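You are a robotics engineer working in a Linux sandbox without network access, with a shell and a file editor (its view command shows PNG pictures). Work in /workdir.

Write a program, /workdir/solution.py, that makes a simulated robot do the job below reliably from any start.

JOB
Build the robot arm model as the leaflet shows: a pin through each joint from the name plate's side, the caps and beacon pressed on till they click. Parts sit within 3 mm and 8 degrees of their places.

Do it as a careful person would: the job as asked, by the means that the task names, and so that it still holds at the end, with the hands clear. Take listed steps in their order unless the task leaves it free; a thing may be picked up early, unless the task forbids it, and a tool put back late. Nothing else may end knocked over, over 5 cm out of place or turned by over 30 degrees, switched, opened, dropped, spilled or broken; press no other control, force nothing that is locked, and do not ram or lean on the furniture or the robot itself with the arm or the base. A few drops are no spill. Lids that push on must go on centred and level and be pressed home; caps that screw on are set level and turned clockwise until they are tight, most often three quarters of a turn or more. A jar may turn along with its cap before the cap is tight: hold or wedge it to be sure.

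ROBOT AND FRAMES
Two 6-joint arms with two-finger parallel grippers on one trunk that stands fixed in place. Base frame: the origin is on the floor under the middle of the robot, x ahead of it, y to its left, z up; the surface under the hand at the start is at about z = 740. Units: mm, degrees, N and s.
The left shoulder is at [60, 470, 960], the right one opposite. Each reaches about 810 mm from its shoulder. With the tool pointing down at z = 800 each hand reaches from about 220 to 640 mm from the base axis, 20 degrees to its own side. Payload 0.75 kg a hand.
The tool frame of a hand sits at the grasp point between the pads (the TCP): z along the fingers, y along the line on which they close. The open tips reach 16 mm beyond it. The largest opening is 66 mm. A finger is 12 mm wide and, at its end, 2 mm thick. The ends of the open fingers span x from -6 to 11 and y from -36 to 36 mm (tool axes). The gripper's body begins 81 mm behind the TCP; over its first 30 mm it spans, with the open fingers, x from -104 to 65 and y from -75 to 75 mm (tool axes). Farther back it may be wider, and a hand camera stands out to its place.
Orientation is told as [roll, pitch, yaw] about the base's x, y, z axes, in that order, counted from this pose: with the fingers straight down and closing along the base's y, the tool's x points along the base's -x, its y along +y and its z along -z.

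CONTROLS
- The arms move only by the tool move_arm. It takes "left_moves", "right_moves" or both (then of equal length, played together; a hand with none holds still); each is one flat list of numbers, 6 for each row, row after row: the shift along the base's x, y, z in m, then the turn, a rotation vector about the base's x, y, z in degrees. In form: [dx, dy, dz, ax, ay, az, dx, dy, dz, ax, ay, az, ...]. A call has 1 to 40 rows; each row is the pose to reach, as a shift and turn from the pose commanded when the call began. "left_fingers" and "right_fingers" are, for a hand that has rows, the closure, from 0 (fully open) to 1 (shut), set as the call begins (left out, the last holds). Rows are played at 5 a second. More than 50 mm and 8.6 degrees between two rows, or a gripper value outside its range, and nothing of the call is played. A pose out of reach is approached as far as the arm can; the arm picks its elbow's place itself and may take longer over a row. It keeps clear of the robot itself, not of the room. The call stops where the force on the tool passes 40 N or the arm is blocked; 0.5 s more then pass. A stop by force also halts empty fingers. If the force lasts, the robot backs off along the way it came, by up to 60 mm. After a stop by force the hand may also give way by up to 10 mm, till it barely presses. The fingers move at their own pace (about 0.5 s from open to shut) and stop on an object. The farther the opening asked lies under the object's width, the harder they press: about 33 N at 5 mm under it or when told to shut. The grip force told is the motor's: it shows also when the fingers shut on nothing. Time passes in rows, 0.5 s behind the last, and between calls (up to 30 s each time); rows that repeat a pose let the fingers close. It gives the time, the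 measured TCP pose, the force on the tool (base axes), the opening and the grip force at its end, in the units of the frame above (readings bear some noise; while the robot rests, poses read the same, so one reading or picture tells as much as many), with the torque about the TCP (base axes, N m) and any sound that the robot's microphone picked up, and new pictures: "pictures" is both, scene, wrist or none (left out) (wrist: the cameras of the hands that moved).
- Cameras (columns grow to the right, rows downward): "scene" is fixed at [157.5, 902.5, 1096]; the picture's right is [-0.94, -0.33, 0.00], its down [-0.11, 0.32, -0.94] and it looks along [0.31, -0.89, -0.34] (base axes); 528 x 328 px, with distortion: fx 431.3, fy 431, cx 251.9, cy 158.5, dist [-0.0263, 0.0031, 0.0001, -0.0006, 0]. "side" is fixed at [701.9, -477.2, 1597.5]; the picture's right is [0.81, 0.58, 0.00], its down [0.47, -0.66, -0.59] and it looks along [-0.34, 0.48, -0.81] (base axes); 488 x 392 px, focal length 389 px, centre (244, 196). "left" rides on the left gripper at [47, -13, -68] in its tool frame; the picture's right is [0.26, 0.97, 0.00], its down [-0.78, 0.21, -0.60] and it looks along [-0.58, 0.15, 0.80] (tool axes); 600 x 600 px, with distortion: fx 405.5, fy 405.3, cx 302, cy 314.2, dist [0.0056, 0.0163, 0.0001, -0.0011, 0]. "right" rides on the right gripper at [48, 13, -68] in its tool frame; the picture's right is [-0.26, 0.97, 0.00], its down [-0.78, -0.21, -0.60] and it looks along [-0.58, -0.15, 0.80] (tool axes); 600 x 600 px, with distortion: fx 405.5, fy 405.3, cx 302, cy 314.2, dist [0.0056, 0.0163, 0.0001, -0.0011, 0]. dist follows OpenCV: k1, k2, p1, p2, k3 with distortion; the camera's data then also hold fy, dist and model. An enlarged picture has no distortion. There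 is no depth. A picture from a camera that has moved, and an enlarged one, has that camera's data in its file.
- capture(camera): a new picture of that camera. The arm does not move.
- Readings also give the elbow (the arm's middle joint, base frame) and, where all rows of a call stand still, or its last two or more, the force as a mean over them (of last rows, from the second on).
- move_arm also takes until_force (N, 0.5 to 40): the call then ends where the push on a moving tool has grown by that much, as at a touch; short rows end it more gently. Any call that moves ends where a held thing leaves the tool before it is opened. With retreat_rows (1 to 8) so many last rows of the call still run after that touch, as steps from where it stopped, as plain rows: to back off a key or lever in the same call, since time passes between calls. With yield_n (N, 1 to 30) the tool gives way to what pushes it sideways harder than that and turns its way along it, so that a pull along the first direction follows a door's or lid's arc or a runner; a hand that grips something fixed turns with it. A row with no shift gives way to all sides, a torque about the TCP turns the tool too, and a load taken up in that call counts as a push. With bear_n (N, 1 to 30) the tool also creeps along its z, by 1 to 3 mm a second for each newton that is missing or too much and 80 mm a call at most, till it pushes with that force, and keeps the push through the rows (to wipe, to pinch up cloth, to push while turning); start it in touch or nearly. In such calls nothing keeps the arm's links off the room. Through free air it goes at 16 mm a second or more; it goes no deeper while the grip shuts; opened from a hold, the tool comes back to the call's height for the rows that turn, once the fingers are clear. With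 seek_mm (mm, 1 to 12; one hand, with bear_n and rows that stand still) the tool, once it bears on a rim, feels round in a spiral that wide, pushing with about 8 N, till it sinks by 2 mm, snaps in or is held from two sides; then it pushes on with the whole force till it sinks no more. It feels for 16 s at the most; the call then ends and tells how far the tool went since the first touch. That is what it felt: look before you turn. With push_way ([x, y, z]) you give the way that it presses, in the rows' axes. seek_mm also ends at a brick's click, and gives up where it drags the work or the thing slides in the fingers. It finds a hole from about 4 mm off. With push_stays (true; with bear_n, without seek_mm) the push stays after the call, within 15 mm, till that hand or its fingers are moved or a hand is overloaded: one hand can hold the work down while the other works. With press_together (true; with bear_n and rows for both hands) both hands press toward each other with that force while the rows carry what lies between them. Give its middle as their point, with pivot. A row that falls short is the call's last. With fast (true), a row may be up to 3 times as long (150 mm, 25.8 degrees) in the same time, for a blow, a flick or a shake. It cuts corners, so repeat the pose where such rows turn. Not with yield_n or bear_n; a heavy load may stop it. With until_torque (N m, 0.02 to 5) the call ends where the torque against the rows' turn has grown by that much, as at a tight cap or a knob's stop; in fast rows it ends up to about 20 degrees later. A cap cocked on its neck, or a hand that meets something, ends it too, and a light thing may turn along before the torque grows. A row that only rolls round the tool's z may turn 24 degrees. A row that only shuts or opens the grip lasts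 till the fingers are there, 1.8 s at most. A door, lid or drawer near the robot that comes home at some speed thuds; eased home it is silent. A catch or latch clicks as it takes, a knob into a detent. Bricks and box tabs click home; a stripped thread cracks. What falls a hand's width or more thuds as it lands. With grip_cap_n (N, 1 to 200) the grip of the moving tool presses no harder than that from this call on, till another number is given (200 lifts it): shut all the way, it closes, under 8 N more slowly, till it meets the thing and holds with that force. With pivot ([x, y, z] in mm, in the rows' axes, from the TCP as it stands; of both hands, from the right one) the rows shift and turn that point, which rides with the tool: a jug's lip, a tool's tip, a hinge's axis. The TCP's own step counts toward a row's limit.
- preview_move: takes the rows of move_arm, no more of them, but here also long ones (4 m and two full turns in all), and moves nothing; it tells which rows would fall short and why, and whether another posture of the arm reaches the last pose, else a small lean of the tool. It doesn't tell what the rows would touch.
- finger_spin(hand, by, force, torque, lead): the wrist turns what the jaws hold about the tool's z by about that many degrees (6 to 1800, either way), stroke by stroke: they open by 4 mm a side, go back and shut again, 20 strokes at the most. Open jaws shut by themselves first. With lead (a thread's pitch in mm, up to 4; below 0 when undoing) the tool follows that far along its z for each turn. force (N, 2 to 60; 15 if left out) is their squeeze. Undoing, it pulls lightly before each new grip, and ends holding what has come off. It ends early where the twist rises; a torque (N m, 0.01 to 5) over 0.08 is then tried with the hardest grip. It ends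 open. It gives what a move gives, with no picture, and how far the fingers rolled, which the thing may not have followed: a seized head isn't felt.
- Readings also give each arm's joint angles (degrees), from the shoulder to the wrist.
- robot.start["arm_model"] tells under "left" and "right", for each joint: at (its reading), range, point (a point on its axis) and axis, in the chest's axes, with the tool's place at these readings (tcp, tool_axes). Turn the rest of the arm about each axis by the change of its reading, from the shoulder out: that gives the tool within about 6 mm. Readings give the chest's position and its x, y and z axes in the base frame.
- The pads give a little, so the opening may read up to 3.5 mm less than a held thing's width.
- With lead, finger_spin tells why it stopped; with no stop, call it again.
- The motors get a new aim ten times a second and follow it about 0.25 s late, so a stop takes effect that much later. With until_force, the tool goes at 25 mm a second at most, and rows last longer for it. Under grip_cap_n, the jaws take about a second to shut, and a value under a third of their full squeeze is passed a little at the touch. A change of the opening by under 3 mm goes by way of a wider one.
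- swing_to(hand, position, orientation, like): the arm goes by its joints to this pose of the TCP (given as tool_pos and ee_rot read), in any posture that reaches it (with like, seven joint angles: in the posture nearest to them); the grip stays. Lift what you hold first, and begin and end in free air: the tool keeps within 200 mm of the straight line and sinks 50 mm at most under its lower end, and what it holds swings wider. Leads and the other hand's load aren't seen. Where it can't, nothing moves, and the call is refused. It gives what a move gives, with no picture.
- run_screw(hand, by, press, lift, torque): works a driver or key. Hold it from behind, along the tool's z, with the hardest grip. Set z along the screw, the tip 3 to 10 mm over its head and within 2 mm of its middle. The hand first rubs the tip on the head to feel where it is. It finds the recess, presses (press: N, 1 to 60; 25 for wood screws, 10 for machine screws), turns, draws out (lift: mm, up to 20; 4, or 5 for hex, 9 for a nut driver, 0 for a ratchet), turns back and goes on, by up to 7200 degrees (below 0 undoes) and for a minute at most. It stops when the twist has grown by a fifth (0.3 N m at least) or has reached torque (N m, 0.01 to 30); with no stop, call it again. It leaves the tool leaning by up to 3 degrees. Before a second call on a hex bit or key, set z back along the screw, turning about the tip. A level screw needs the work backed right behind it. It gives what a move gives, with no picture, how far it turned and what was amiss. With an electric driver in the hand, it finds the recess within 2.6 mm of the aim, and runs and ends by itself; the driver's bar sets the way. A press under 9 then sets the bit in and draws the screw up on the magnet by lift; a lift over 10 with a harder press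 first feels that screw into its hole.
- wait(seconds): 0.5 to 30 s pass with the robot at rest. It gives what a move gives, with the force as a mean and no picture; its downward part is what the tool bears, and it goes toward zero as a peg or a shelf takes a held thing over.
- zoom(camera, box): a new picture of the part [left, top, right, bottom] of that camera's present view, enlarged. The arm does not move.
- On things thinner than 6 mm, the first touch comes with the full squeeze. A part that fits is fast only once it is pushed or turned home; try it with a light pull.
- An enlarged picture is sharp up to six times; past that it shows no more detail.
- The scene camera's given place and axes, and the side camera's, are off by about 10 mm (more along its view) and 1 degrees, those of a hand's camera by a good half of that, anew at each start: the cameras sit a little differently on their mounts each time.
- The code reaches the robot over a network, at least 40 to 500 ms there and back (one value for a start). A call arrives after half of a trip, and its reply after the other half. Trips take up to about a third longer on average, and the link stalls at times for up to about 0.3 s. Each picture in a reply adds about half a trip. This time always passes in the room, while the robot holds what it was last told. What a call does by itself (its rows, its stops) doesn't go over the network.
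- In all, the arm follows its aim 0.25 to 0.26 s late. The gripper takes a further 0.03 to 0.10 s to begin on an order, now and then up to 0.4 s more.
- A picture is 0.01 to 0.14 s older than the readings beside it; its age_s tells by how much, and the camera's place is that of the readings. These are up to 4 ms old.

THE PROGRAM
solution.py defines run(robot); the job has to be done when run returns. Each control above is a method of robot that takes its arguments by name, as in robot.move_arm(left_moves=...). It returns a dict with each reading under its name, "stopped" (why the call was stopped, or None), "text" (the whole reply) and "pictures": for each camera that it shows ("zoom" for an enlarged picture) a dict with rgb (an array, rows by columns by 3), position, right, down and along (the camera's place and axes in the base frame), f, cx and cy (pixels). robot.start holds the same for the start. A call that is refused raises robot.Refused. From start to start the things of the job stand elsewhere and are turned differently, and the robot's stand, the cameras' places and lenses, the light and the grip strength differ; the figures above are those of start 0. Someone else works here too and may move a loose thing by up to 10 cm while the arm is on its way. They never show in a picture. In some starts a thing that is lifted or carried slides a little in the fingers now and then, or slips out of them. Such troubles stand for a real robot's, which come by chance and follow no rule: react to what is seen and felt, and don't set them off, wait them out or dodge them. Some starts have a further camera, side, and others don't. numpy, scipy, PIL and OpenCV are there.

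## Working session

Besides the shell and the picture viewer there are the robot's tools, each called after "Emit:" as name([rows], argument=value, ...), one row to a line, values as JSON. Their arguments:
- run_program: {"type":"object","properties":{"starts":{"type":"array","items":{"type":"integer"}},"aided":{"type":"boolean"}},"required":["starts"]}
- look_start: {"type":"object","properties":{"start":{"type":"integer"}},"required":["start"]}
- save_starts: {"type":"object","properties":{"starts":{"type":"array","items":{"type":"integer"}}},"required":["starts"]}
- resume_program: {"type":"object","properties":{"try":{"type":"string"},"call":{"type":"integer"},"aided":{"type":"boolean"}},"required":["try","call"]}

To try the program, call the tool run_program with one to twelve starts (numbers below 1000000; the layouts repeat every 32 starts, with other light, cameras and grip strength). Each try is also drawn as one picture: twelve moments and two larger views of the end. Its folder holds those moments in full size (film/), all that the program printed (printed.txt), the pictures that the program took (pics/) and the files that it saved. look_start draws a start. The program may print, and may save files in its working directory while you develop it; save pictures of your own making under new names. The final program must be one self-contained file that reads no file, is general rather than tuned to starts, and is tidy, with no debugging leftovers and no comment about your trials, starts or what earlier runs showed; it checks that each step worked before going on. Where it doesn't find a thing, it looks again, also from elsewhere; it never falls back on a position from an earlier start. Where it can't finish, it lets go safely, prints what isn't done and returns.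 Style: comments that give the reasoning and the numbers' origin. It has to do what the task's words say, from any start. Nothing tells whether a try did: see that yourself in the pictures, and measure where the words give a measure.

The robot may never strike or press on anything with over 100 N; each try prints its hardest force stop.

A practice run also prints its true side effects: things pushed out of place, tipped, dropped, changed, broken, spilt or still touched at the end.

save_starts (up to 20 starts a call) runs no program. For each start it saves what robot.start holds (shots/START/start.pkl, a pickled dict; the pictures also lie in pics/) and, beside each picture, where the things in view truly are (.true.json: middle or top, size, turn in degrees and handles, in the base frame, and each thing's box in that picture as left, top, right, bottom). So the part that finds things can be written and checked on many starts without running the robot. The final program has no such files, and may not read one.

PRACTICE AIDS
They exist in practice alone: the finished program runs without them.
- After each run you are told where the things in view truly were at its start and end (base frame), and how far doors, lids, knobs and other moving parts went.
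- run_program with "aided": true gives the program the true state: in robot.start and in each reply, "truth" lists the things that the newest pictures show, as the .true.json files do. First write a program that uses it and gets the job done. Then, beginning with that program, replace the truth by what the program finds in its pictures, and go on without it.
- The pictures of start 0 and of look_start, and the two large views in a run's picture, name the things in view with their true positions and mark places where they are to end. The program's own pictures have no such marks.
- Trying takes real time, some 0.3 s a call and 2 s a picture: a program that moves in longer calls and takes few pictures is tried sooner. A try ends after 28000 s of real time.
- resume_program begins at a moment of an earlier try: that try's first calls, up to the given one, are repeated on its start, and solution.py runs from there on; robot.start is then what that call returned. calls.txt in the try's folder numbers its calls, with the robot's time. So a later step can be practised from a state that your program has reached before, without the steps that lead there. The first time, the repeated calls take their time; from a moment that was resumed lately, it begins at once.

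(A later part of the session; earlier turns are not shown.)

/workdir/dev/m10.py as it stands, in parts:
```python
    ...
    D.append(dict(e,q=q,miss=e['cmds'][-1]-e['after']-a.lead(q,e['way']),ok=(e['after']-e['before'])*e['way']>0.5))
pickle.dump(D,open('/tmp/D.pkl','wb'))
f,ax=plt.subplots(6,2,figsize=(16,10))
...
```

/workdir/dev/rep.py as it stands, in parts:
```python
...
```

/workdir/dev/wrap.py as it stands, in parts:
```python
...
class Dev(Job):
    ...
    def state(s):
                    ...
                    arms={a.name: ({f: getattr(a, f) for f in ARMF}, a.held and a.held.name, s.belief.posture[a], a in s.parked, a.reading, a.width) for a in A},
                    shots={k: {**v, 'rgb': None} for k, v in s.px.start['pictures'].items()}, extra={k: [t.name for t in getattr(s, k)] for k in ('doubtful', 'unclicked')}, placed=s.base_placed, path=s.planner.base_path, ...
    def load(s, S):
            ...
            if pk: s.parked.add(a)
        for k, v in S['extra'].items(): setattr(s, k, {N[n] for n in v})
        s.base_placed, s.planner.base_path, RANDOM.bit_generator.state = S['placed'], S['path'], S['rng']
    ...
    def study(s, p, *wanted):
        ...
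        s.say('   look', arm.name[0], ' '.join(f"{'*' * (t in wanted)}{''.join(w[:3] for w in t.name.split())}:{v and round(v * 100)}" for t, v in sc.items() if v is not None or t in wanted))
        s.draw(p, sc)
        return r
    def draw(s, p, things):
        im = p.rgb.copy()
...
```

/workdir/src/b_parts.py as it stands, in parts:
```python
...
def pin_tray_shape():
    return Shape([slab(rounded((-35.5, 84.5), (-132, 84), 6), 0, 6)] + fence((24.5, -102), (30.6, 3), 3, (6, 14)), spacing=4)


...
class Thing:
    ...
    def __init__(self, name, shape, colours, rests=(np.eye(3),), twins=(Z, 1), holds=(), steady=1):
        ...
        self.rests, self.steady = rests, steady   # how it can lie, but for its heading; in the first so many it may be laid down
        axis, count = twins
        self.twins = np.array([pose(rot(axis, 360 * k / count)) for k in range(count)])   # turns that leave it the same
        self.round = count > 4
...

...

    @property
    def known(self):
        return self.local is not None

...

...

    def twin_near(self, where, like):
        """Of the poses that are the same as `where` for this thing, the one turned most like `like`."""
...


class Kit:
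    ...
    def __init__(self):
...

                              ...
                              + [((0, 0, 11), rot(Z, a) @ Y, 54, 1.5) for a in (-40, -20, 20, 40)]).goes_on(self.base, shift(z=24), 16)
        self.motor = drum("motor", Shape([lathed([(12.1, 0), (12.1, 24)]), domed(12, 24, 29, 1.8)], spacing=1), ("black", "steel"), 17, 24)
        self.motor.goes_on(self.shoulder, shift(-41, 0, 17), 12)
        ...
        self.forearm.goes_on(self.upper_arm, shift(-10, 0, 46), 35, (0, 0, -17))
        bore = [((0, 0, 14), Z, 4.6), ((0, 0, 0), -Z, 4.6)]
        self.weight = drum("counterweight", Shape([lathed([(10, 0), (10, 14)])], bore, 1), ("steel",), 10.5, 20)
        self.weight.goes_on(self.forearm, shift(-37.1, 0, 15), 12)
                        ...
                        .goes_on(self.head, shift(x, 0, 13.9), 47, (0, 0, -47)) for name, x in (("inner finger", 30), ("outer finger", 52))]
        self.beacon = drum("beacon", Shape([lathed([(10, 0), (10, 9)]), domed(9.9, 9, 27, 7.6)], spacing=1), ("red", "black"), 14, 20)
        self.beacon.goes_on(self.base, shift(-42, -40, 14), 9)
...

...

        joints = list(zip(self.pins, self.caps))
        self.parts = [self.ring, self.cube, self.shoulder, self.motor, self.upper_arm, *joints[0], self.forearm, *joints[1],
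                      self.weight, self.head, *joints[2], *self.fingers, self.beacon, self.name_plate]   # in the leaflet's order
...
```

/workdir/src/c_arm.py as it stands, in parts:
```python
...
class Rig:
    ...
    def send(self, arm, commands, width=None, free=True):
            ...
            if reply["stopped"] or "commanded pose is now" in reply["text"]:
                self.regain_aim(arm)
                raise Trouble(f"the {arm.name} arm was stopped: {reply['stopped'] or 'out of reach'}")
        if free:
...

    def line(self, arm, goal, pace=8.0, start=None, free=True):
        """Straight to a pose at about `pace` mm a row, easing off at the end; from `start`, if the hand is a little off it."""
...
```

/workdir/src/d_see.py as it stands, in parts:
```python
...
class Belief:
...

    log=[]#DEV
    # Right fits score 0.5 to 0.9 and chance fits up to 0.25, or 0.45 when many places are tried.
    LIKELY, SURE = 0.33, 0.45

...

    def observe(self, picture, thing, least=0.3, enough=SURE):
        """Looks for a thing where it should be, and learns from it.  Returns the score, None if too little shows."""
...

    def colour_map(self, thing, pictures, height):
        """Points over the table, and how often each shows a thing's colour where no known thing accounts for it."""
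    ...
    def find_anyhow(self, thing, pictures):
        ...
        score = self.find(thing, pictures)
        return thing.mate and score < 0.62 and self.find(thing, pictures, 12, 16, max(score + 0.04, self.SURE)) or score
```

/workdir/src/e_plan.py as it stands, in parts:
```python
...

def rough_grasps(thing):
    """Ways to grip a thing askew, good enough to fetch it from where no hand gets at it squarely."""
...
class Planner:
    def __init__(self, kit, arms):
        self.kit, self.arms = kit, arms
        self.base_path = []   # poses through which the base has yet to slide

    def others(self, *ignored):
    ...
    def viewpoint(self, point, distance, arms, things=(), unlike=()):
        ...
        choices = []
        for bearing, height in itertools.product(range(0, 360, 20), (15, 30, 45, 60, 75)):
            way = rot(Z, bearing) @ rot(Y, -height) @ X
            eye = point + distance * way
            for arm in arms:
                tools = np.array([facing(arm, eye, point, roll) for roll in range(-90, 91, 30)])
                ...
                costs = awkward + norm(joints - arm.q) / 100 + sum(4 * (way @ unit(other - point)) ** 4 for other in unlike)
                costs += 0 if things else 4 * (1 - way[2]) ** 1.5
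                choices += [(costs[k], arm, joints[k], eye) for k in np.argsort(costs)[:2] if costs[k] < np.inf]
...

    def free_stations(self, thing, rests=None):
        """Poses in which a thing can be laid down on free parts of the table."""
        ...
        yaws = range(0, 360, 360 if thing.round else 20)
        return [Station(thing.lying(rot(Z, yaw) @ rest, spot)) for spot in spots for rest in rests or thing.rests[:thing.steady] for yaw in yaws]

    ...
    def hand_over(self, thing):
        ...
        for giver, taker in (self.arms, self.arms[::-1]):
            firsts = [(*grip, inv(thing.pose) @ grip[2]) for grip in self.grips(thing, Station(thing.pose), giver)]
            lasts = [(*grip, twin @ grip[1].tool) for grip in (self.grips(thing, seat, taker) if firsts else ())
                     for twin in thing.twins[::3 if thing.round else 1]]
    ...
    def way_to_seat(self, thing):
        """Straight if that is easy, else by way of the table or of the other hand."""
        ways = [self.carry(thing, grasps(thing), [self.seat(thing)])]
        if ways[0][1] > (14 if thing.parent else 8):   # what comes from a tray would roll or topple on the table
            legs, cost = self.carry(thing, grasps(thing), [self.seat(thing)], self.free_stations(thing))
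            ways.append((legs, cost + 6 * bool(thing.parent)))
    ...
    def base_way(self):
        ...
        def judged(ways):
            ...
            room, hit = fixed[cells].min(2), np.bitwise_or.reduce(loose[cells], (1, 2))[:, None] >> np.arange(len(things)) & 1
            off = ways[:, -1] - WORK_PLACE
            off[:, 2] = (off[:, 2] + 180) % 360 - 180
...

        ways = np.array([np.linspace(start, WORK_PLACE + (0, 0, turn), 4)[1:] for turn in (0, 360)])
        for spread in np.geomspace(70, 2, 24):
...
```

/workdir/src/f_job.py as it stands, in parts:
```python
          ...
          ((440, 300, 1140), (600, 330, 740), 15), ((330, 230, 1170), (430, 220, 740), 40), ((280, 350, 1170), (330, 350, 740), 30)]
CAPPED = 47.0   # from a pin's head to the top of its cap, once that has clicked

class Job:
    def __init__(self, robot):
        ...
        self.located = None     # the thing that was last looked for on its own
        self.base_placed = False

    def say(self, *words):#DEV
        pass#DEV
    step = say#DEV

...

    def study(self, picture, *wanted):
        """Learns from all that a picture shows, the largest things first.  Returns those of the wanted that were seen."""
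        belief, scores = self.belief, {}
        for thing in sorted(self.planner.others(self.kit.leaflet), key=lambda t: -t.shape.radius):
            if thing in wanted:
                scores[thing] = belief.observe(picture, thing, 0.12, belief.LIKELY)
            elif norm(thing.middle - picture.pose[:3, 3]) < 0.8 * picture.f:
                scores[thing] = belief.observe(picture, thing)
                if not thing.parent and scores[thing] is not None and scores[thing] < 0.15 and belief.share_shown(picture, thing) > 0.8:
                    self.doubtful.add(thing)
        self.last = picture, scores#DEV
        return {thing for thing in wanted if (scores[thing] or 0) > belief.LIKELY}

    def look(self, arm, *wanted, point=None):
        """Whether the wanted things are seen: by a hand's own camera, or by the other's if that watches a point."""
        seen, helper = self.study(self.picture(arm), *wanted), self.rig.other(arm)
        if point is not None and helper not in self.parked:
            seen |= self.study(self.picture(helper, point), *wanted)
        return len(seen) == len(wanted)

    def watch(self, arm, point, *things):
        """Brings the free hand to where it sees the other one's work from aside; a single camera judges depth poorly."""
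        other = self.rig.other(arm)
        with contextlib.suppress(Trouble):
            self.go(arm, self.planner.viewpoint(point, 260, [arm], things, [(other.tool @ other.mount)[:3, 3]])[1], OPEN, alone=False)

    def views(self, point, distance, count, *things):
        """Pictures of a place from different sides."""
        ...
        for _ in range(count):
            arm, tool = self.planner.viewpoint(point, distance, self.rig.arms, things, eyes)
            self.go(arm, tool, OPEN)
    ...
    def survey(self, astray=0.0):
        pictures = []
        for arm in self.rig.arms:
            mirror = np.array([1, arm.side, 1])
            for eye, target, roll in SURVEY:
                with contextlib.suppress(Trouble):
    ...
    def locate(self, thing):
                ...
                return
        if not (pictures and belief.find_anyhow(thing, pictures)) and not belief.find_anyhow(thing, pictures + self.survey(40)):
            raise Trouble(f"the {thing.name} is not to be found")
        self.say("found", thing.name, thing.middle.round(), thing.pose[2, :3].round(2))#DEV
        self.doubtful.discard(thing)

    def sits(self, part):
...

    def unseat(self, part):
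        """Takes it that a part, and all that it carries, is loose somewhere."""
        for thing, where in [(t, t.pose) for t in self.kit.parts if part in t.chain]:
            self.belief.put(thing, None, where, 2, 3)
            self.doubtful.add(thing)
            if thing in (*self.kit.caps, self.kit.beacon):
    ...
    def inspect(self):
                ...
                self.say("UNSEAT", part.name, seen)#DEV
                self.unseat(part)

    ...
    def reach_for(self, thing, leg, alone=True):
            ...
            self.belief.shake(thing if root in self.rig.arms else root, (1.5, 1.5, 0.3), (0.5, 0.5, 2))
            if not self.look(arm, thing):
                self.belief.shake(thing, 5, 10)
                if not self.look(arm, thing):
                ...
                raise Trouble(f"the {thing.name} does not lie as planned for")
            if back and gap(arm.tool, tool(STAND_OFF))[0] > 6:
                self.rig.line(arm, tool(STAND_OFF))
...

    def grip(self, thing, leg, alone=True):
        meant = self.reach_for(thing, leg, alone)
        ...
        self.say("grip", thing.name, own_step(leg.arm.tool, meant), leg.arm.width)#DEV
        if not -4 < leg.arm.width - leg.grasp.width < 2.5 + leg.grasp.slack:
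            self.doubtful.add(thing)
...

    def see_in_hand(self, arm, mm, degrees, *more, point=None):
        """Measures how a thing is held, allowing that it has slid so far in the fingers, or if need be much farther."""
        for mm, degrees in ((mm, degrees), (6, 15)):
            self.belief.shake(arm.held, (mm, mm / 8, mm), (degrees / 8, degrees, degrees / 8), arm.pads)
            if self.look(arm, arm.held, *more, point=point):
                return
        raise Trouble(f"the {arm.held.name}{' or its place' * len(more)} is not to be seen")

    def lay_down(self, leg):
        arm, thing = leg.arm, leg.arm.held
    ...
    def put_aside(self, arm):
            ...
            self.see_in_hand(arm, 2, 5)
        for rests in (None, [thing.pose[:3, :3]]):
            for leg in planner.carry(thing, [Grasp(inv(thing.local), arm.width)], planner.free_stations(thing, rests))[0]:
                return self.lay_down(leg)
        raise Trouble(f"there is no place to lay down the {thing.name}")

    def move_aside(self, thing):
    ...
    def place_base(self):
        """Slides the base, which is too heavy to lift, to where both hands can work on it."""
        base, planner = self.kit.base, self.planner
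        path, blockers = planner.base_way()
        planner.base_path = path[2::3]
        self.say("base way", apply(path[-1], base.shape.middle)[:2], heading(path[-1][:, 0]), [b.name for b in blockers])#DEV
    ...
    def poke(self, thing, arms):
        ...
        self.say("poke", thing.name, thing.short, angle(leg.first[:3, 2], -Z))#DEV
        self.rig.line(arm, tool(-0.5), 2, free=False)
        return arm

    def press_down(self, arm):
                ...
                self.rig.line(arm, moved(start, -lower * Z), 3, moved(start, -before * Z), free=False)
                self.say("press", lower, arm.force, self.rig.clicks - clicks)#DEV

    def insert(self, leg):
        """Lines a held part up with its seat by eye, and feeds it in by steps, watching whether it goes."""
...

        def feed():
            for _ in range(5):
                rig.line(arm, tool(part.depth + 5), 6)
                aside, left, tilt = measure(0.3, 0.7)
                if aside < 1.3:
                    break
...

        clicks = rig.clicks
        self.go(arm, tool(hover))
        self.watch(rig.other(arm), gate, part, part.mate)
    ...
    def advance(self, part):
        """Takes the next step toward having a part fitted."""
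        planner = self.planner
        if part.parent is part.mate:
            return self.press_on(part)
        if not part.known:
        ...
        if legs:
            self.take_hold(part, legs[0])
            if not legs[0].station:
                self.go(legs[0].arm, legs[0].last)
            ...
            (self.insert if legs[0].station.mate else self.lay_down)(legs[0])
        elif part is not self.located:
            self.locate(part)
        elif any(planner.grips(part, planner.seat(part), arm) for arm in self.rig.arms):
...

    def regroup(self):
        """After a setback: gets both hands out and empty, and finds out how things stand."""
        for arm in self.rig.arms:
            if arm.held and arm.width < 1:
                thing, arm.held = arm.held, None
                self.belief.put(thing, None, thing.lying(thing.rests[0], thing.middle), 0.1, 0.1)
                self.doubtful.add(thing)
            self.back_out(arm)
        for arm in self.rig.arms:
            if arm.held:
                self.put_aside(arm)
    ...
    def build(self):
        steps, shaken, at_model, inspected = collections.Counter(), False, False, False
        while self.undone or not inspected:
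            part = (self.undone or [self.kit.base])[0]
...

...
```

View /workdir/pics/m.png

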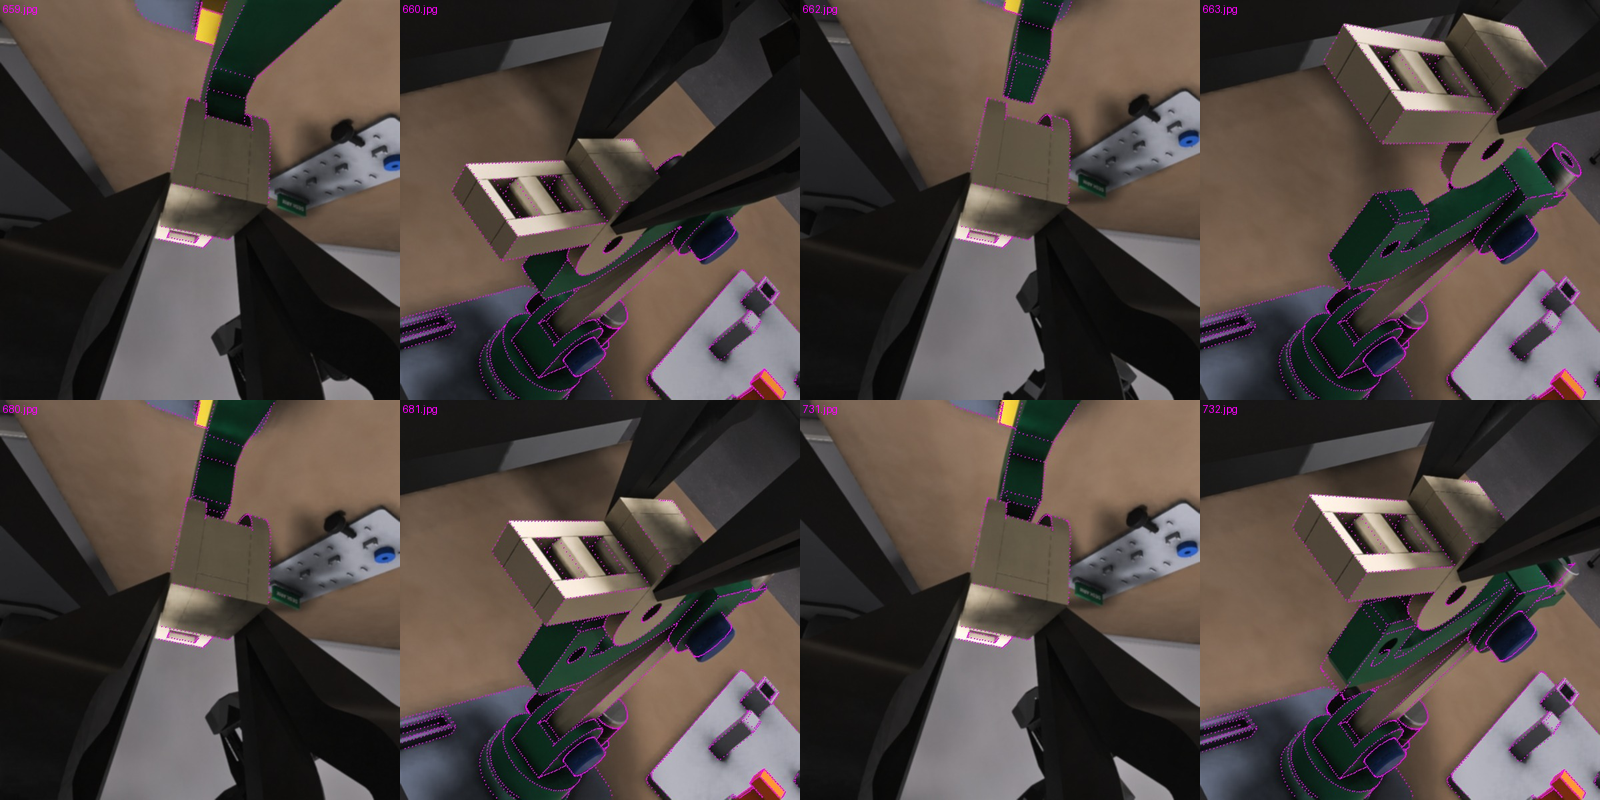

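```bash
cd /workdir/dev && cat > m11.py <<'E'
from h import *
D=pickle.load(open('/tmp/D.pkl','rb'))
im=np.full((6*140,1500,3),255,np.uint8);cols=[(200,0,0),(0,150,0),(0,0,220)]
order=sorted(range(len(D)),key=lambda k:(D[k]['arm'],D[k]['run'],D[k]['n']));runs=sorted({e['run'] for e in D})
for j in range(6):
    for v in(-.5,0,.5): cv2.line(im,(0,int(j*140+70-v*60)),(1500,int(j*140+70-v*60)),(200,200,200) if v else (0,0,0))
for i,k in enumerate(order):
    e=D[k]
    for j in range(6):
        if e['ok'][j]: cv2.circle(im,(int(i*1500/len(D)),int(j*140+70-np.clip(e['miss'][j],-1.15,1.15)*60)),1,cols[runs.index(e['run'])%3],-1)
cv2.imwrite('/workdir/pics/m.png',im);print(len(D),sum(e['arm']=='left' for e in D))
E
python m11.py
```

```text
Traceback (most recent call last):
  File "/workdir/dev/m11.py", line 2, in <module>
    D=pickle.load(open('/tmp/D.pkl','rb'))
                  ~~~~^^^^^^^^^^^^^^^^^^^
FileNotFoundError: [Errno 2] No such file or directory: '/tmp/D.pkl'
```

View /workdir/pics/m.png

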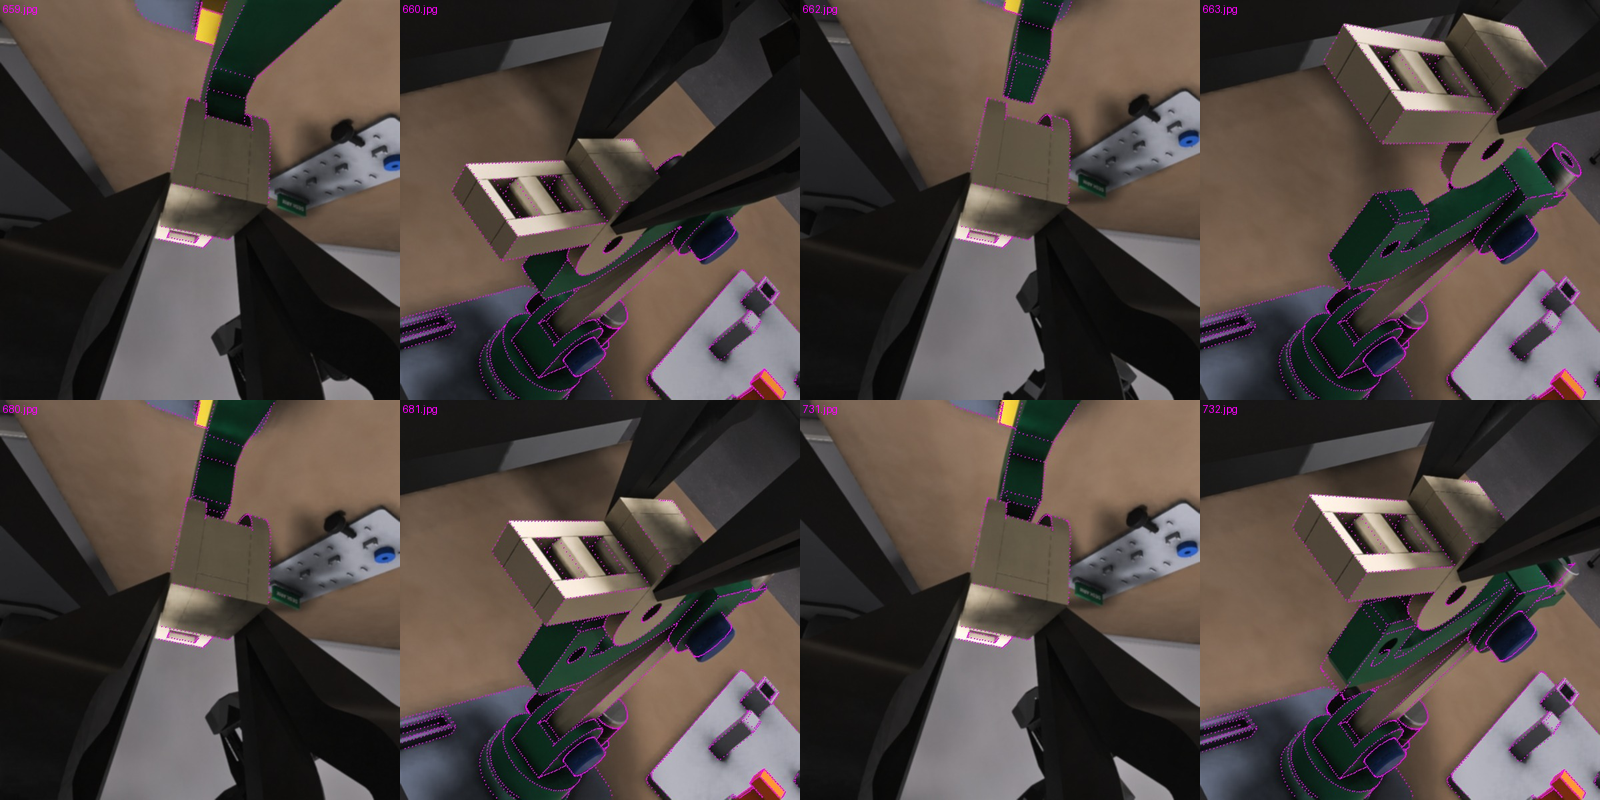

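```bash
cd /workdir/dev && rm -f ../pics/m.png && cat > m10.py <<'E'
from h import *
D=[];A={n:Arm(n) for n in('left','right')}
for e in sends(sys.argv[1]):
    if not e['free']: continue
    a=A[e['arm']];a.offsets=e['offsets'];q=e['after']+e['offsets']
    D.append(dict(e,q=q,miss=e['cmds'][-1]-e['after']-a.lead(q,e['way']),ok=(e['after']-e['before'])*e['way']>0.5))
pickle.dump(D,open('/tmp/D.pkl','wb'))
E
python m10.py 034 && python m11.py
```

```text
2409 1027
```

View /workdir/pics/m.png

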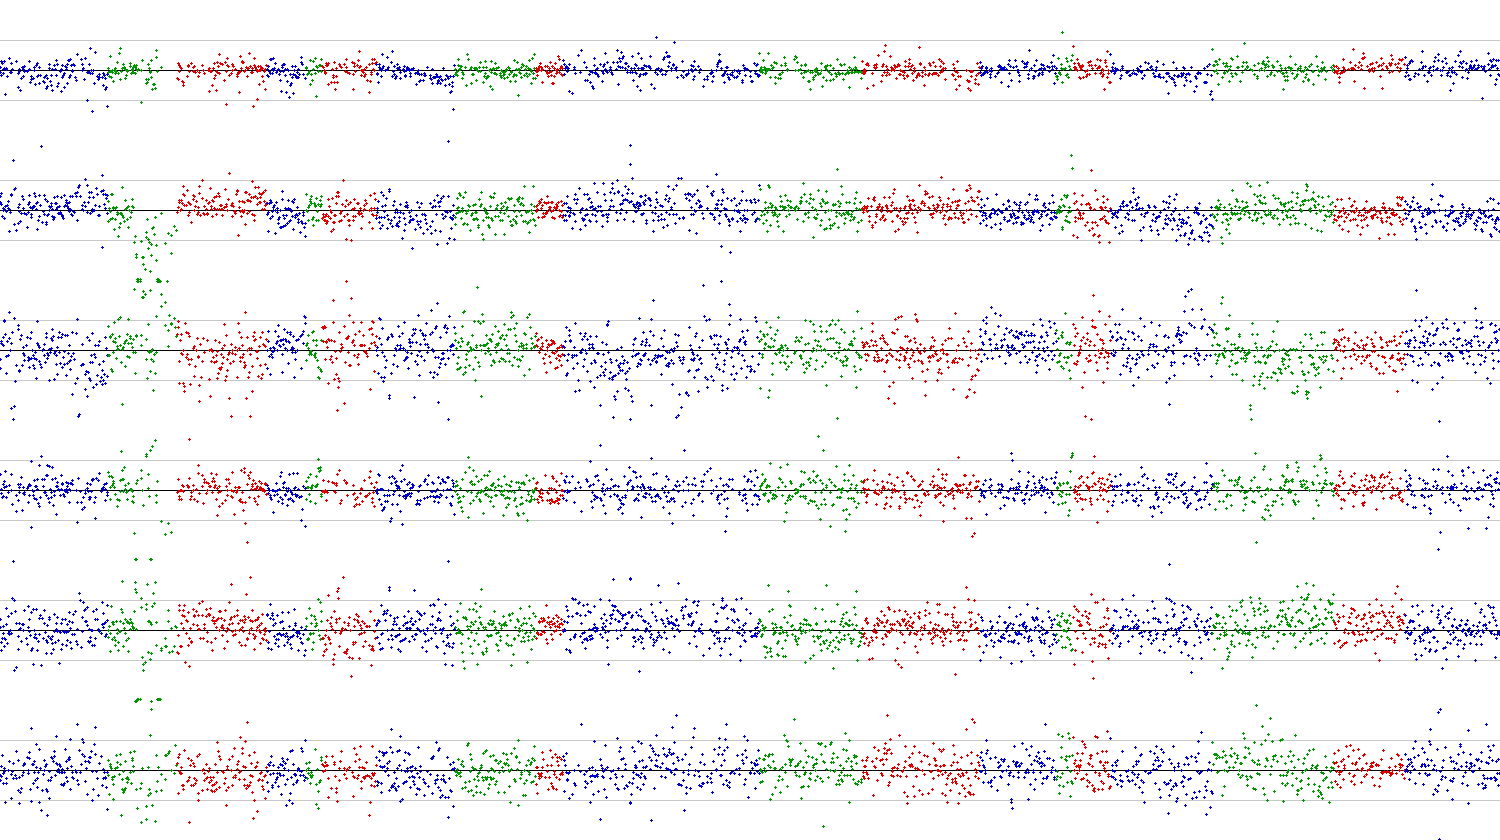

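```bash
cd /workdir/dev && grep TROUBLE ../runs/034_start10/log.txt | head -1 | cut -c1-300; python - <<'E'
import pickle,numpy as np
D=pickle.load(open('/tmp/D.pkl','rb'))
for e in D:
    if e['run']=='034_start10' and e['arm']=='left' and 280<e['n']<420: print(e['n'],e['miss'].round(1))
E
```

```text
327 577s TROUBLE the right arm was stopped: stopped in row 11 (right hand): the held thing left the tool; the commanded pose is now the measured one
287 [ 0.   0.1  0.  -0.   0.1  0.2]
298 [-0.   0.  -0.  -0.2  0.  -0. ]
318 [ 0.   0.   0.2 -0.1  0.   0.1]
379 [ 0.1 -0.5  1.  -0.7  0.3  0.3]
382 [ 0.  -0.2 -0.4 -1.8  0.8  1.6]
384 [-0.1 -0.4 -0.  -1.9  0.7  1.5]
398 [ 0.1 -0.8  0.2 -1.8  0.6  1.4]
401 [ 0.  -0.7  0.2  0.1  0.  -0.3]
413 [-0.  -1.2  2.1  0.2 -1.3 -0.6]
415 [ 0.  -1.4  2.1  0.1 -1.6 -0.6]
417 [ 0.2 -1.3  2.3  0.1 -1.8 -0.4]
418 [ 0.1 -1.2  2.1  0.1 -1.5 -0.5]
419 [ 0.  -1.2  1.9  0.1 -1.1 -0.1]
```

```bash
cd /workdir && cat > /tmp/e.py <<'E'
import sys; sys.path.insert(0,'/workdir/dev')
from rep import F
with F('src/b_parts.py') as r:
    r("""    return Shape([slab(rounded((-35.5, 84.5), (-132, 84), 6), 0, 6)] + fence((24.5, -102), (30.6, 3), 3, (6, 14)), spacing=4)
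""","""    cradle = [box((2, 7.5), 8, (6, 16))] + [box(xs, (9.5 * s, 11.8 * s), (6, 9)) for xs in ((-22, -14), (51, 63)) for s in (-1, 1)]
    solids = [slab(rounded((-35.5, 84.5), (-132, 84), 6), 0, 6)] + [solid + (0, y, 0) for solid in cradle for y in (-48, 0, 48)]
    return Shape(solids + fence((24.5, -102), (30.6, 3), 3, (6, 14)), spacing=4)
""")
    r('''    def twin_near(self, where, like):''','''    def allow_any_rest(self):
        """After a fall it may lie on any face of its hull that is under its centre of mass, unless that stands it on end."""
        solids, faces = self.shape.solids, ConvexHull(self.shape.corners).equations
        centre = np.average([solid.mean(0) for solid in solids], 0, [ConvexHull(solid).volume for solid in solids])
        heights = -faces @ np.r_[centre, 1]
        for down, height in zip(faces[:, :3], heights):
            under = (faces @ np.r_[centre + height * down, 1]).max() < 1e-6 and height < 2.5 * heights.min()
            if under and all(angle(T[:3, :3] @ -down, rest[2]) > 12 for rest in self.rests for T in self.twins):
                self.rests += (turn_onto(-down, Z),)

    def twin_near(self, where, like):''')
    r("""Shape([lathed([(12.1, 0), (12.1, 24)]), domed(12, 24, 29, 1.8)], spacing=1)""","""Shape([lathed([(12.1, 0), (12.1, 24)]), domed(12, 24, 29, 1.8)], socket, 1)""")
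    r("""Shape([lathed([(10, 0), (10, 9)]), domed(9.9, 9, 27, 7.6)], spacing=1)""","""Shape([lathed([(10, 0), (10, 9)]), domed(9.9, 9, 27, 7.6)], socket, 1)""")
    r("""        bore = [((0, 0, 14), Z, 4.6), ((0, 0, 0), -Z, 4.6)]
""","")
    r("""Shape([lathed([(10, 0), (10, 14)])], bore, 1)""","""Shape([lathed([(10, 0), (10, 14)])], socket + [((0, 0, 14), Z, 4.6)], 1)""")
    r("""        self.motor = drum(""","""        socket = [((0, 0, 0), -Z, 4.6)]
        self.motor = drum(""")
with F('src/c_arm.py') as r:
    r("""                self.regain_aim(arm)
                raise""","""                for either in self.arms:
                    self.regain_aim(either)
                raise""")
    r.span("    def line(self","    def grip(self",'''    def trace(self, arm, poses, free):
        path, awkward = arm.joints_for(np.array(poses), 5)
        if np.abs(np.diff([arm.q, *path], axis=0)).max() > 25 or np.isinf(awkward[-1]):
            raise Trouble(f"the {arm.name} arm cannot go straight there")
        self.follow(arm, path, free=free)

    def line(self, arm, goal, pace=8.0, start=None, free=True):
        """Straight to a pose at about `pace` mm a row, easing off at the end; from `start`, if the hand is a little off it."""
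        start = arm.tool if start is None else start
        mm, degrees = gap(start, goal)
        shares = np.sin(np.linspace(0, math.pi / 2, int(max(mm / pace, degrees / 4) * 1.3) + 3))
        self.trace(arm, [between(start, goal, share) for share in shares], free)

    def wiggle(self, arm, start, goal, radius):
        """Slowly along a line, circling round it: so a part works its way in where it would stick on a chamfer."""
        across = turn_onto(Z, (goal - start)[:3, 3])
        shares = np.linspace(0, 1, int(1.5 * gap(start, goal)[0]) + 7)
        self.trace(arm, [moved(between(start, goal, share), across @ rot(Z, 60 * k) @ X * radius * min(1, 8 * share, 5 - 5 * share))
                         for k, share in enumerate(shares)], False)

''')
with F('src/d_see.py') as r:
    r("LIKELY, SURE = 0.33, 0.45","LIKELY, SURE, GOOD = 0.33, 0.45, 0.62")
    r.span("    def observe(self","    def colour_map",'''    def observe(self, picture, thing, least=0.3, keen=False):
        """Looks for a thing where it should be, and learns from it.  Returns the score, None if too little shows.

        If `keen`, a weaker match will do, and the thing is also sought farther off, in case it was pushed or has slid.
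        """
        self.visit(picture.arm, picture.reading)
        share = self.share_shown(picture, thing)
        if share < least:
            return None
        fit = self.match(picture, thing)
        if keen and fit.score < self.GOOD and share > 2 * least:
            narrow = self.P.copy()
            self.shake(thing, *(((6, 6, 0), (0, 0, 4)) if not thing.mate else (2, 4) if thing.parent is thing.mate else (6, 12)))
            wider = self.match(picture, thing)
            if wider.score > max(fit.score + 0.12, self.SURE):
                self.strays.append((thing.name, round(100 * fit.score), own_step(fit.pose, wider.pose)))#DEV
                fit = wider
            else:
                self.P = narrow
        if fit.score > (self.LIKELY if keen else self.SURE):
            self.learn(picture, thing, fit)
        return fit.score

''')
    r("    log=[]#DEV","    log=[];strays=[]#DEV")
    r("score < 0.62 and","score < self.GOOD and")
with F('src/e_plan.py') as r:
    r("""        self.base_path = []   # poses through which the base has yet to slide
""","""        self.work_place = WORK_PLACE
        self.base_path = []   # poses through which the base has yet to slide
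""")
    r("off = ways[:, -1] - WORK_PLACE","off = ways[:, -1] - self.work_place")
    r("np.linspace(start, WORK_PLACE + (0, 0, turn), 4)","np.linspace(start, self.work_place + (0, 0, turn), 4)")
    r('''def rough_grasps(thing):''','''def choice_of_grasps(thing):
    """A thing that is in a hand already leaves no choice."""
    return [Grasp(inv(thing.local), thing.parent.width + 1)] if isinstance(thing.parent, Arm) else grasps(thing)


def rough_grasps(thing):''')
    r("""            firsts = [(*grip, inv(thing.pose) @ grip[2]) for grip in self.grips(thing, Station(thing.pose), giver)]
""","""            firsts = [(0, *choice_of_grasps(thing), giver.tool)] if giver.held else [] if taker.held else self.grips(thing, Station(thing.pose), giver)
            firsts = [(*grip, inv(thing.pose) @ grip[2]) for grip in firsts]
""")
    r("ways = [self.carry(thing, grasps(thing), [self.seat(thing)])]","ways = [self.carry(thing, choice_of_grasps(thing), [self.seat(thing)])]")
    r("legs, cost = self.carry(thing, grasps(thing), [self.seat(thing)], self.free_stations(thing))","legs, cost = self.carry(thing, choice_of_grasps(thing), [self.seat(thing)], self.free_stations(thing))")
    r("    def free_stations(self, thing, rests=None):","    def free_stations(self, thing, rests=None, above=0.0):")
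    r("        return [Station(thing.lying(rot(Z, yaw) @ rest, spot)) for spot in spots for rest in rests or thing.rests[:thing.steady] for yaw in yaws]",
      """        return [Station(moved(thing.lying(rot(Z, yaw) @ rest, spot), above * Z))
                for spot in spots for rest in rests or thing.rests[:thing.steady] for yaw in yaws]""")
    r("""        for bearing, height in itertools.product(range(0, 360, 20), (15, 30, 45, 60, 75)):
            way = rot(Z, bearing) @ rot(Y, -height) @ X
            eye = point + distance * way
""","""        for bearing, height, farther in itertools.product(range(0, 360, 20), (15, 30, 45, 60, 75), (0, 80)):
            way = rot(Z, bearing) @ rot(Y, -height) @ X
            eye = point + (distance + farther) * way
""")
    r("costs += 0 if things else 4 * (1 - way[2]) ** 1.5","costs += farther / 50 + (0 if things else 4 * (1 - way[2]) ** 1.5)")
with F('src/f_job.py') as r:
    r.span("    def study(self","    def watch(self",'''    def study(self, picture, *wanted):
        """Learns from all that a picture shows, the largest things first.  Returns a verdict on each wanted thing."""
        belief, verdicts = self.belief, dict.fromkeys(wanted, HIDDEN)
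        self.last = picture, {}#DEV
        for thing in sorted(self.planner.others(self.kit.leaflet), key=lambda t: -t.shape.radius):
            keen = any(thing in (t, t.chain[-1]) for t in wanted)
            if keen or norm(thing.middle - picture.pose[:3, 3]) < 0.8 * picture.f:
                score = belief.observe(picture, thing, 0.3 if not keen else 0.12 if thing.mate else 0.05, keen)
                self.last[1][thing] = score#DEV
                if score is not None and score > belief.LIKELY:
                    verdicts[thing] = SEEN
                elif score is not None and belief.share_shown(picture, thing) > (0.3 if keen else 0.6):
                    verdicts[thing] = MISSING
                    self.doubtful |= {thing} if score < 0.17 and not thing.parent else set()
        return [verdicts[thing] for thing in wanted]

    def look(self, arm, *wanted, point=None, blind=False):
        """Whether the first wanted thing is seen (or, if `blind` will do, hidden) and none is missing.

        The hand's own camera tells, and the other's too if that watches a point.
        """
        verdicts, helper = self.study(self.picture(arm), *wanted), self.rig.other(arm)
        if point is not None and helper not in self.parked:
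            verdicts = np.maximum(verdicts, self.study(self.picture(helper, point), *wanted))
        return MISSING not in verdicts and (blind or verdicts[0] == SEEN)

''')
    r("CAPPED = 47.0 ","HIDDEN, MISSING, SEEN = range(3)   # what a picture says of a thing; of two pictures the higher counts\nCAPPED = 47.0 ")
    r("self.planner.viewpoint(point, distance, self.rig.arms, things, eyes)","self.planner.viewpoint(point, distance, [arm for arm in self.rig.arms if not arm.held], things, eyes)")
    r("""        pictures = []
        for arm in self.rig.arms:
            mirror""","""        pictures = []
        self.empty_hands()
        for arm in self.rig.arms:
            mirror""")
    r("""        if not (pictures and belief.find_anyhow(thing, pictures)) and not belief.find_anyhow(thing, pictures + self.survey(40)):
            raise Trouble(f"the {thing.name} is not to be found")
""","""        if not (pictures and belief.find_anyhow(thing, pictures)) and not belief.find_anyhow(thing, pictures + self.survey(40)):
            if thing.mate:
                thing.allow_any_rest()
            raise Trouble(f"the {thing.name} is not to be found")
""")
    r("""    def unseat(self, part):
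        \"\"\"Takes it that a part, and all that it carries, is loose somewhere.\"\"\"
        for thing, where in [(t, t.pose) for t in self.kit.parts if part in t.chain]:
            self.belief.put(thing, None, where, 2, 3)
""","""    def lose(self, part):
        \"\"\"Takes it that a part, and all that it carries, is loose and may have fallen.\"\"\"
        for thing, where in [(t, t.pose) for t in self.kit.parts if part in t.chain]:
            self.belief.put(thing, None, where, 2, 3)
            thing.allow_any_rest()
""")
    r("self.unseat(part)","self.lose(part)")
    r.span("            if not self.look(arm, thing):\n                self.belief.shake(thing, 5, 10)","            if back and gap",'''            if not self.look(arm, thing) or differ(tool(0), leg.first, 14, 8) and root not in self.rig.arms:
                self.doubtful |= {thing, root} if root not in self.rig.arms else set()
                raise Trouble(f"the {thing.name} is not where it was")
''')
    r("< 2.5 + leg.grasp.slack:","< 0.5 + leg.grasp.slack:")
    r.span("    def see_in_hand(self","    def lay_down",'''    def see_in_hand(self, arm, mm, degrees, *more, point=None):
        """Measures how a thing is held, allowing that it has slid so far in the fingers."""
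        self.belief.shake(arm.held, (mm, mm / 8, mm), (degrees / 8, degrees, degrees / 8), arm.pads)
        if not self.look(arm, arm.held, *more, point=point, blind=True):
            raise Trouble(f"the {arm.held.name}{' or its place' * len(more)} is not to be seen")

''')
    r("""        for rests in (None, [thing.pose[:3, :3]]):
            for leg in planner.carry(thing, [Grasp(inv(thing.local), arm.width)], planner.free_stations(thing, rests))[0]:
                return self.lay_down(leg)
        raise Trouble(f"there is no place to lay down the {thing.name}")
""","""        askew = [rot(Y, lean) @ thing.pose[:3, :3] for lean in (-40, 0, 40)]
        for rests, above in ((None, 0), (None, 6), (askew, 0), (askew, 20)):
            for leg in planner.carry(thing, choice_of_grasps(thing), planner.free_stations(thing, rests, above))[0]:
                self.lay_down(leg)
                if rests or above:
                    self.lose(thing)
                return
        raise Trouble(f"there is no place to lay down the {thing.name}")

    def empty_hands(self, but=None):
        for arm in self.rig.arms:
            if arm.held not in (None, but):
                self.put_aside(arm)
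""")
    r("""        base, planner = self.kit.base, self.planner
        path, blockers""","""        base, planner = self.kit.base, self.planner
        self.empty_hands()
        path, blockers""")
    r("""        self.rig.line(arm, tool(-0.5), 2, free=False)
""","""        self.rig.line(arm, tool(-0.5), 2, free=False)
        self.belief.loosen(self.kit.base)
""")
    r("""                self.say("press", lower, arm.force, self.rig.clicks - clicks)#DEV
""","""                self.say("press", lower, arm.force, self.rig.clicks - clicks)#DEV
        self.belief.shake(self.kit.base, (4, 4, 0), (0, 0, 2))
""")
    r.span("        def feed():","        clicks = rig.clicks\n        self.go(arm, tool(hover))",'''        def feed(radius):
            for _ in range(5):
                rig.line(arm, tool(part.depth + 5), 6)
                aside, left, tilt = measure(0.3, 0.7)
                if aside < 1.5:
                    break
            # From here on the line is kept: the mate gives way to the part, and to keep following it would bend the model over.
            seated, stalls = tool(0), 0
            while left > end + 1.5 and aside < 6 and stalls < 3:
                step, axis = left - end if left < end + 16 else 12, part.goal[:3, 2]
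                start = moved(seated, axis * (axis @ (arm.tool - seated)[:3, 3]))
                rig.wiggle(arm, start, moved(start, -step * axis), radius)
                self.belief.loosen(kit.base)
                before, (aside, left, tilt) = left, measure(0.8, 2)
                if before - left < 0.6 * step:   # the joints' friction may swallow a step, but on the rim or cocked it is a jam
                    stalls += 3 if abs(left - part.depth + 0.5) < 1.5 or tilt > (3.5 if part in kit.fingers else 7) else 1
                    seated = seated if part in kit.fingers else between(seated, tool(0), 0.7)
            # A finger that is well in slides home by itself; the name plate wedges in its slot if it is let go leaning far.
            return aside < 4 and left < (32 if part in kit.fingers else min(end + 4, part.depth - 2)) and (tilt < 5.5 or part is not kit.name_plate)

''')
    r("""        for _ in range(5):
            arm.way_out = tool(hover)
            if feed():
""","""        self.trial(feed, lambda: rig.line(arm, tool(hover)), measure)#DEV
        for radius in (1.0, 1.0, 1.5, 1.5, 2.0):
            arm.way_out = tool(hover)
            if feed(radius):
""")
    r("    step = say#DEV","    step = trial = say#DEV")
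    r("""        planner = self.planner
        if part.parent is part.mate:""","""        planner = self.planner
        self.empty_hands(but=part)
        if part.parent is part.mate:""")
    r("""            self.take_hold(part, legs[0])
            if not legs[0].station:""","""            if not legs[0].arm.held:
                self.take_hold(part, legs[0])
            if not legs[0].station:""")
    r("""        elif part is not self.located:
""","""        elif part.parent in self.rig.arms:
            self.put_aside(part.parent)
        elif part is not self.located:
""")
    r("""        else:
            self.base_placed = False
""","""        else:
            self.base_placed, planner.work_place = False, RANDOM.normal(WORK_PLACE, WORK_LEEWAY / 2)
""")
    r.span("    def regroup(self):","    @property\n    def undone",'''    def regroup(self):
        """After a setback: notes what has slipped out of the fingers, and gets both hands out of tight places."""
        for arm in self.rig.arms:
            if arm.held and arm.width < 1:
                thing, arm.held = arm.held, None
                self.belief.put(thing, None, thing.lying(thing.rests[0], thing.middle), 0, 0)
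                self.lose(thing)
            self.back_out(arm)

''')
    r("""        steps, shaken, at_model, inspected = collections.Counter(), False, False, False
""","""        steps, setbacks = collections.Counter(), collections.Counter()
        shaken = at_model = inspected = False
""")
    r("steps[part] > 24","steps[part] > 36")
    r("""            try:
                if shaken:
                    self.regroup()
""","""            self.doubtful -= {arm.held for arm in self.rig.arms}
            try:
                if shaken:
                    self.regroup()
                    self.empty_hands(but=part if setbacks[part] % 3 else None)   # every third time with a fresh grip
""")
    r("""                shaken = True
""","""                shaken = True
                setbacks[part] += 1
""")
    r("for step in (self.regroup, *(","for step in (self.regroup, self.empty_hands, *(")
with F('dev/wrap.py') as r:
    r("        s.draw(p, sc)\n","        s.draw(p, sc)\n        while s.belief.strays: s.say('stray', *s.belief.strays.pop(0))\n")
    r("path=s.planner.base_path, ","path=s.planner.base_path, rests={t.name: t.rests for t in s.kit.parts}, ")
    r("        for k, v in S['extra'].items()","        for n, v in S.get('rests', {}).items(): N[n].rests = v\n        for k, v in S['extra'].items()")
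E
python /tmp/e.py; cd dev; python - <<'E'
from h import *
k=Kit()
for t in k.parts[:10]+[k.weight,k.head,k.fingers[0],k.beacon,k.name_plate]:
    n=len(t.rests);t.allow_any_rest();print(t.name,n,[tuple(I(R[2]).tolist()) for R in t.rests[n:]])
print(len(k.pin_tray.shape.edge))
E
grep -h CHECKP ../runs/034_start{0,2,6,7}/log.txt | awk '{print $1,$4,$5}' | tr '\n' ';' | sed 's/ cpu//g'
```

```text
ring 1 [(0, 0, -100)]
cube 1 [(0, 100, 0), (0, 0, -100)]
shoulder 1 [(-93, 25, -27), (27, -92, -29), (27, 92, -29), (59, 0, -81), (-93, -25, -27), (-93, 0, -36)]
motor 1 [(-97, 26, 0), (0, 0, -100)]
upper arm 2 [(-98, 0, -20)]
shoulder pin 1 [(0, 0, -100)]
shoulder cap 3 []
forearm 3 [(-11, 0, -99)]
elbow pin 1 [(0, 0, -100)]
elbow cap 3 []
counterweight 1 [(-100, 9, 0), (0, 0, -100)]
gripper head 5 [(100, 0, 0)]
inner finger 1 [(0, 99, 12)]
beacon 1 [(-100, -9, -1), (-5, 55, -83), (-20, -2, -98)]
name plate 1 []
884
40 ring;64 ring;89 cube;113 shoulder;144 motor;172 upper arm;177 upper arm;180 upper arm;181 upper arm;185 upper arm;199 upper arm;209 upper arm;213 upper arm;225 upper arm;250 upper arm;255 upper arm;270 upper arm;280 upper arm;284 upper arm;296 upper arm;306 upper arm;310 upper arm;322 upper arm;332 upper arm;336 upper arm;404 shoulder pin;450 shoulder cap;481 shoulder cap;491 forearm;519 elbow pin;614 elbow cap;646 elbow cap;659 counterweight;682 gripper head;700 gripper head;729 wrist pin;761 wrist cap;830 wrist cap;840 inner finger;876 outer finger;913 beacon;947 name plate;972 base;984 end;40 ring;57 ring;88 ring;121 cube;147 shoulder;174 motor;229 upper arm;235 upper arm;280 shoulder pin;309 shoulder cap;341 shoulder cap;353 forearm;382 elbow pin;411 elbow cap;443 elbow cap;454 counterweight;481 gripper head;512 wrist pin;550 wrist cap;584 wrist cap;594 inner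 finger;623 outer finger;655 beacon;684 name plate;700 name plate;834 name plate;858 name plate;993 name plate;1017 name plate;1046 base;1058 end;40 ring;68 ring;100 cube;122 shoulder;148 motor;175 upper arm;188 upper arm;198 upper arm;202 upper arm;248 shoulder pin;294 shoulder cap;328 shoulder cap;338 forearm;385 elbow pin;426 elbow cap;458 elbow cap;470 counterweight;499 gripper head;537 wrist pin;572 wrist cap;593 wrist cap;617 wrist cap;650 wrist cap;662 inner finger;698 outer finger;736 beacon;793 name plate;828 base;840 end;40 ring;57 ring;62 ring shaken;68 ring;89 ring;118 cube;138 shoulder;153 shoulder;178 motor;207 upper arm;214 upper arm;215 upper arm;219 upper arm;233 upper arm;243 upper arm;247 upper arm;321 shoulder pin;353 shoulder cap;387 shoulder cap;397 forearm;427 elbow pin;493 elbow cap;521 elbow cap;547 elbow cap;579 elbow cap;592 counterweight;617 gripper head;646 wrist pin;675 wrist cap;706 wrist cap;716 inner finger;748 outer finger;763 outer finger;795 beacon;819 name plate;872 base;884 end;
```

```bash
cd /workdir && cat > /tmp/e.py <<'E'
import sys; sys.path.insert(0,'/workdir/dev')
from rep import F
with F('src/b_parts.py') as r:
    r.span("    def allow_any_rest","    def twin_near",'''    def allow_any_rest(self):
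        self.rests, self.falls = self.rests + tuple(turn_onto(up, Z) for up in self.falls), ()

''')
    r("""        axis, count = twins
""","""        self.falls = ()   # its own directions that can point up after a fall, besides those of its rests
        axis, count = twins
""")
    r("""        joints = list(zip(self.pins, self.caps))
""","""        # The faces of each part's hull that have its centre of mass over them.
        self.shoulder.falls = (-93, 25, -27), (-93, -25, -27), (27, 92, -29), (27, -92, -29), (59, 0, -81)
        self.upper_arm.falls, self.forearm.falls, self.motor.falls = [(98, 0, 20)], [(-11, 0, -99)], (X, -Z)
        self.weight.falls = self.head.falls = self.beacon.falls = [X]
        for part in self.pins + self.fingers:
            part.falls = [-Z] + [(0, 99, 12)] * (part in self.fingers)

        joints = list(zip(self.pins, self.caps))
""")
E
python /tmp/e.py; grep CHECKP runs/034_start3/log.txt | head -4; sed -i 's/^MAXSHAKE, MAXCALL = .*/MAXSHAKE, MAXCALL = 3, int(open("\/workdir\/dev\/maxcall").read())/' dev/wrap.py; echo 215 > dev/maxcall; sed -i 's/int(open("\/workdir\/dev\/maxcall").read())/215/' dev/wrap.py; grep ^MAXSHAKE dev/wrap.py; rm dev/maxcall
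```

```text
40 55s CHECKPOINT ring cpu 20
70 123s CHECKPOINT ring cpu 25
98 165s CHECKPOINT cube cpu 30
114 197s CHECKPOINT cube shaken cpu 32
MAXSHAKE, MAXCALL = 3, 215
```

```bash
cd /workdir && sed -i 's/^MAXSHAKE, MAXCALL = .*//' dev/wrap.py && sed -i 's/MAXSHAKE = ${3:-0}#/MAXSHAKE = ${3:-0}; MAXCALL = ${4:-1600}#/' dev/go && dev/go 034_start3 98 3 230
```

```text
RESUME = "/workdir/runs/034_start3/ck/98.pkl"; MAXSHAKE = 3; MAXCALL = 230
2301 lines
attr? self GOOD
attr? belief LIKELY
attr? belief SURE
attr? self strays
attr? belief strays
attr? self trial
attr? self LIKELY
attr? self SURE
unused __getattr__
```

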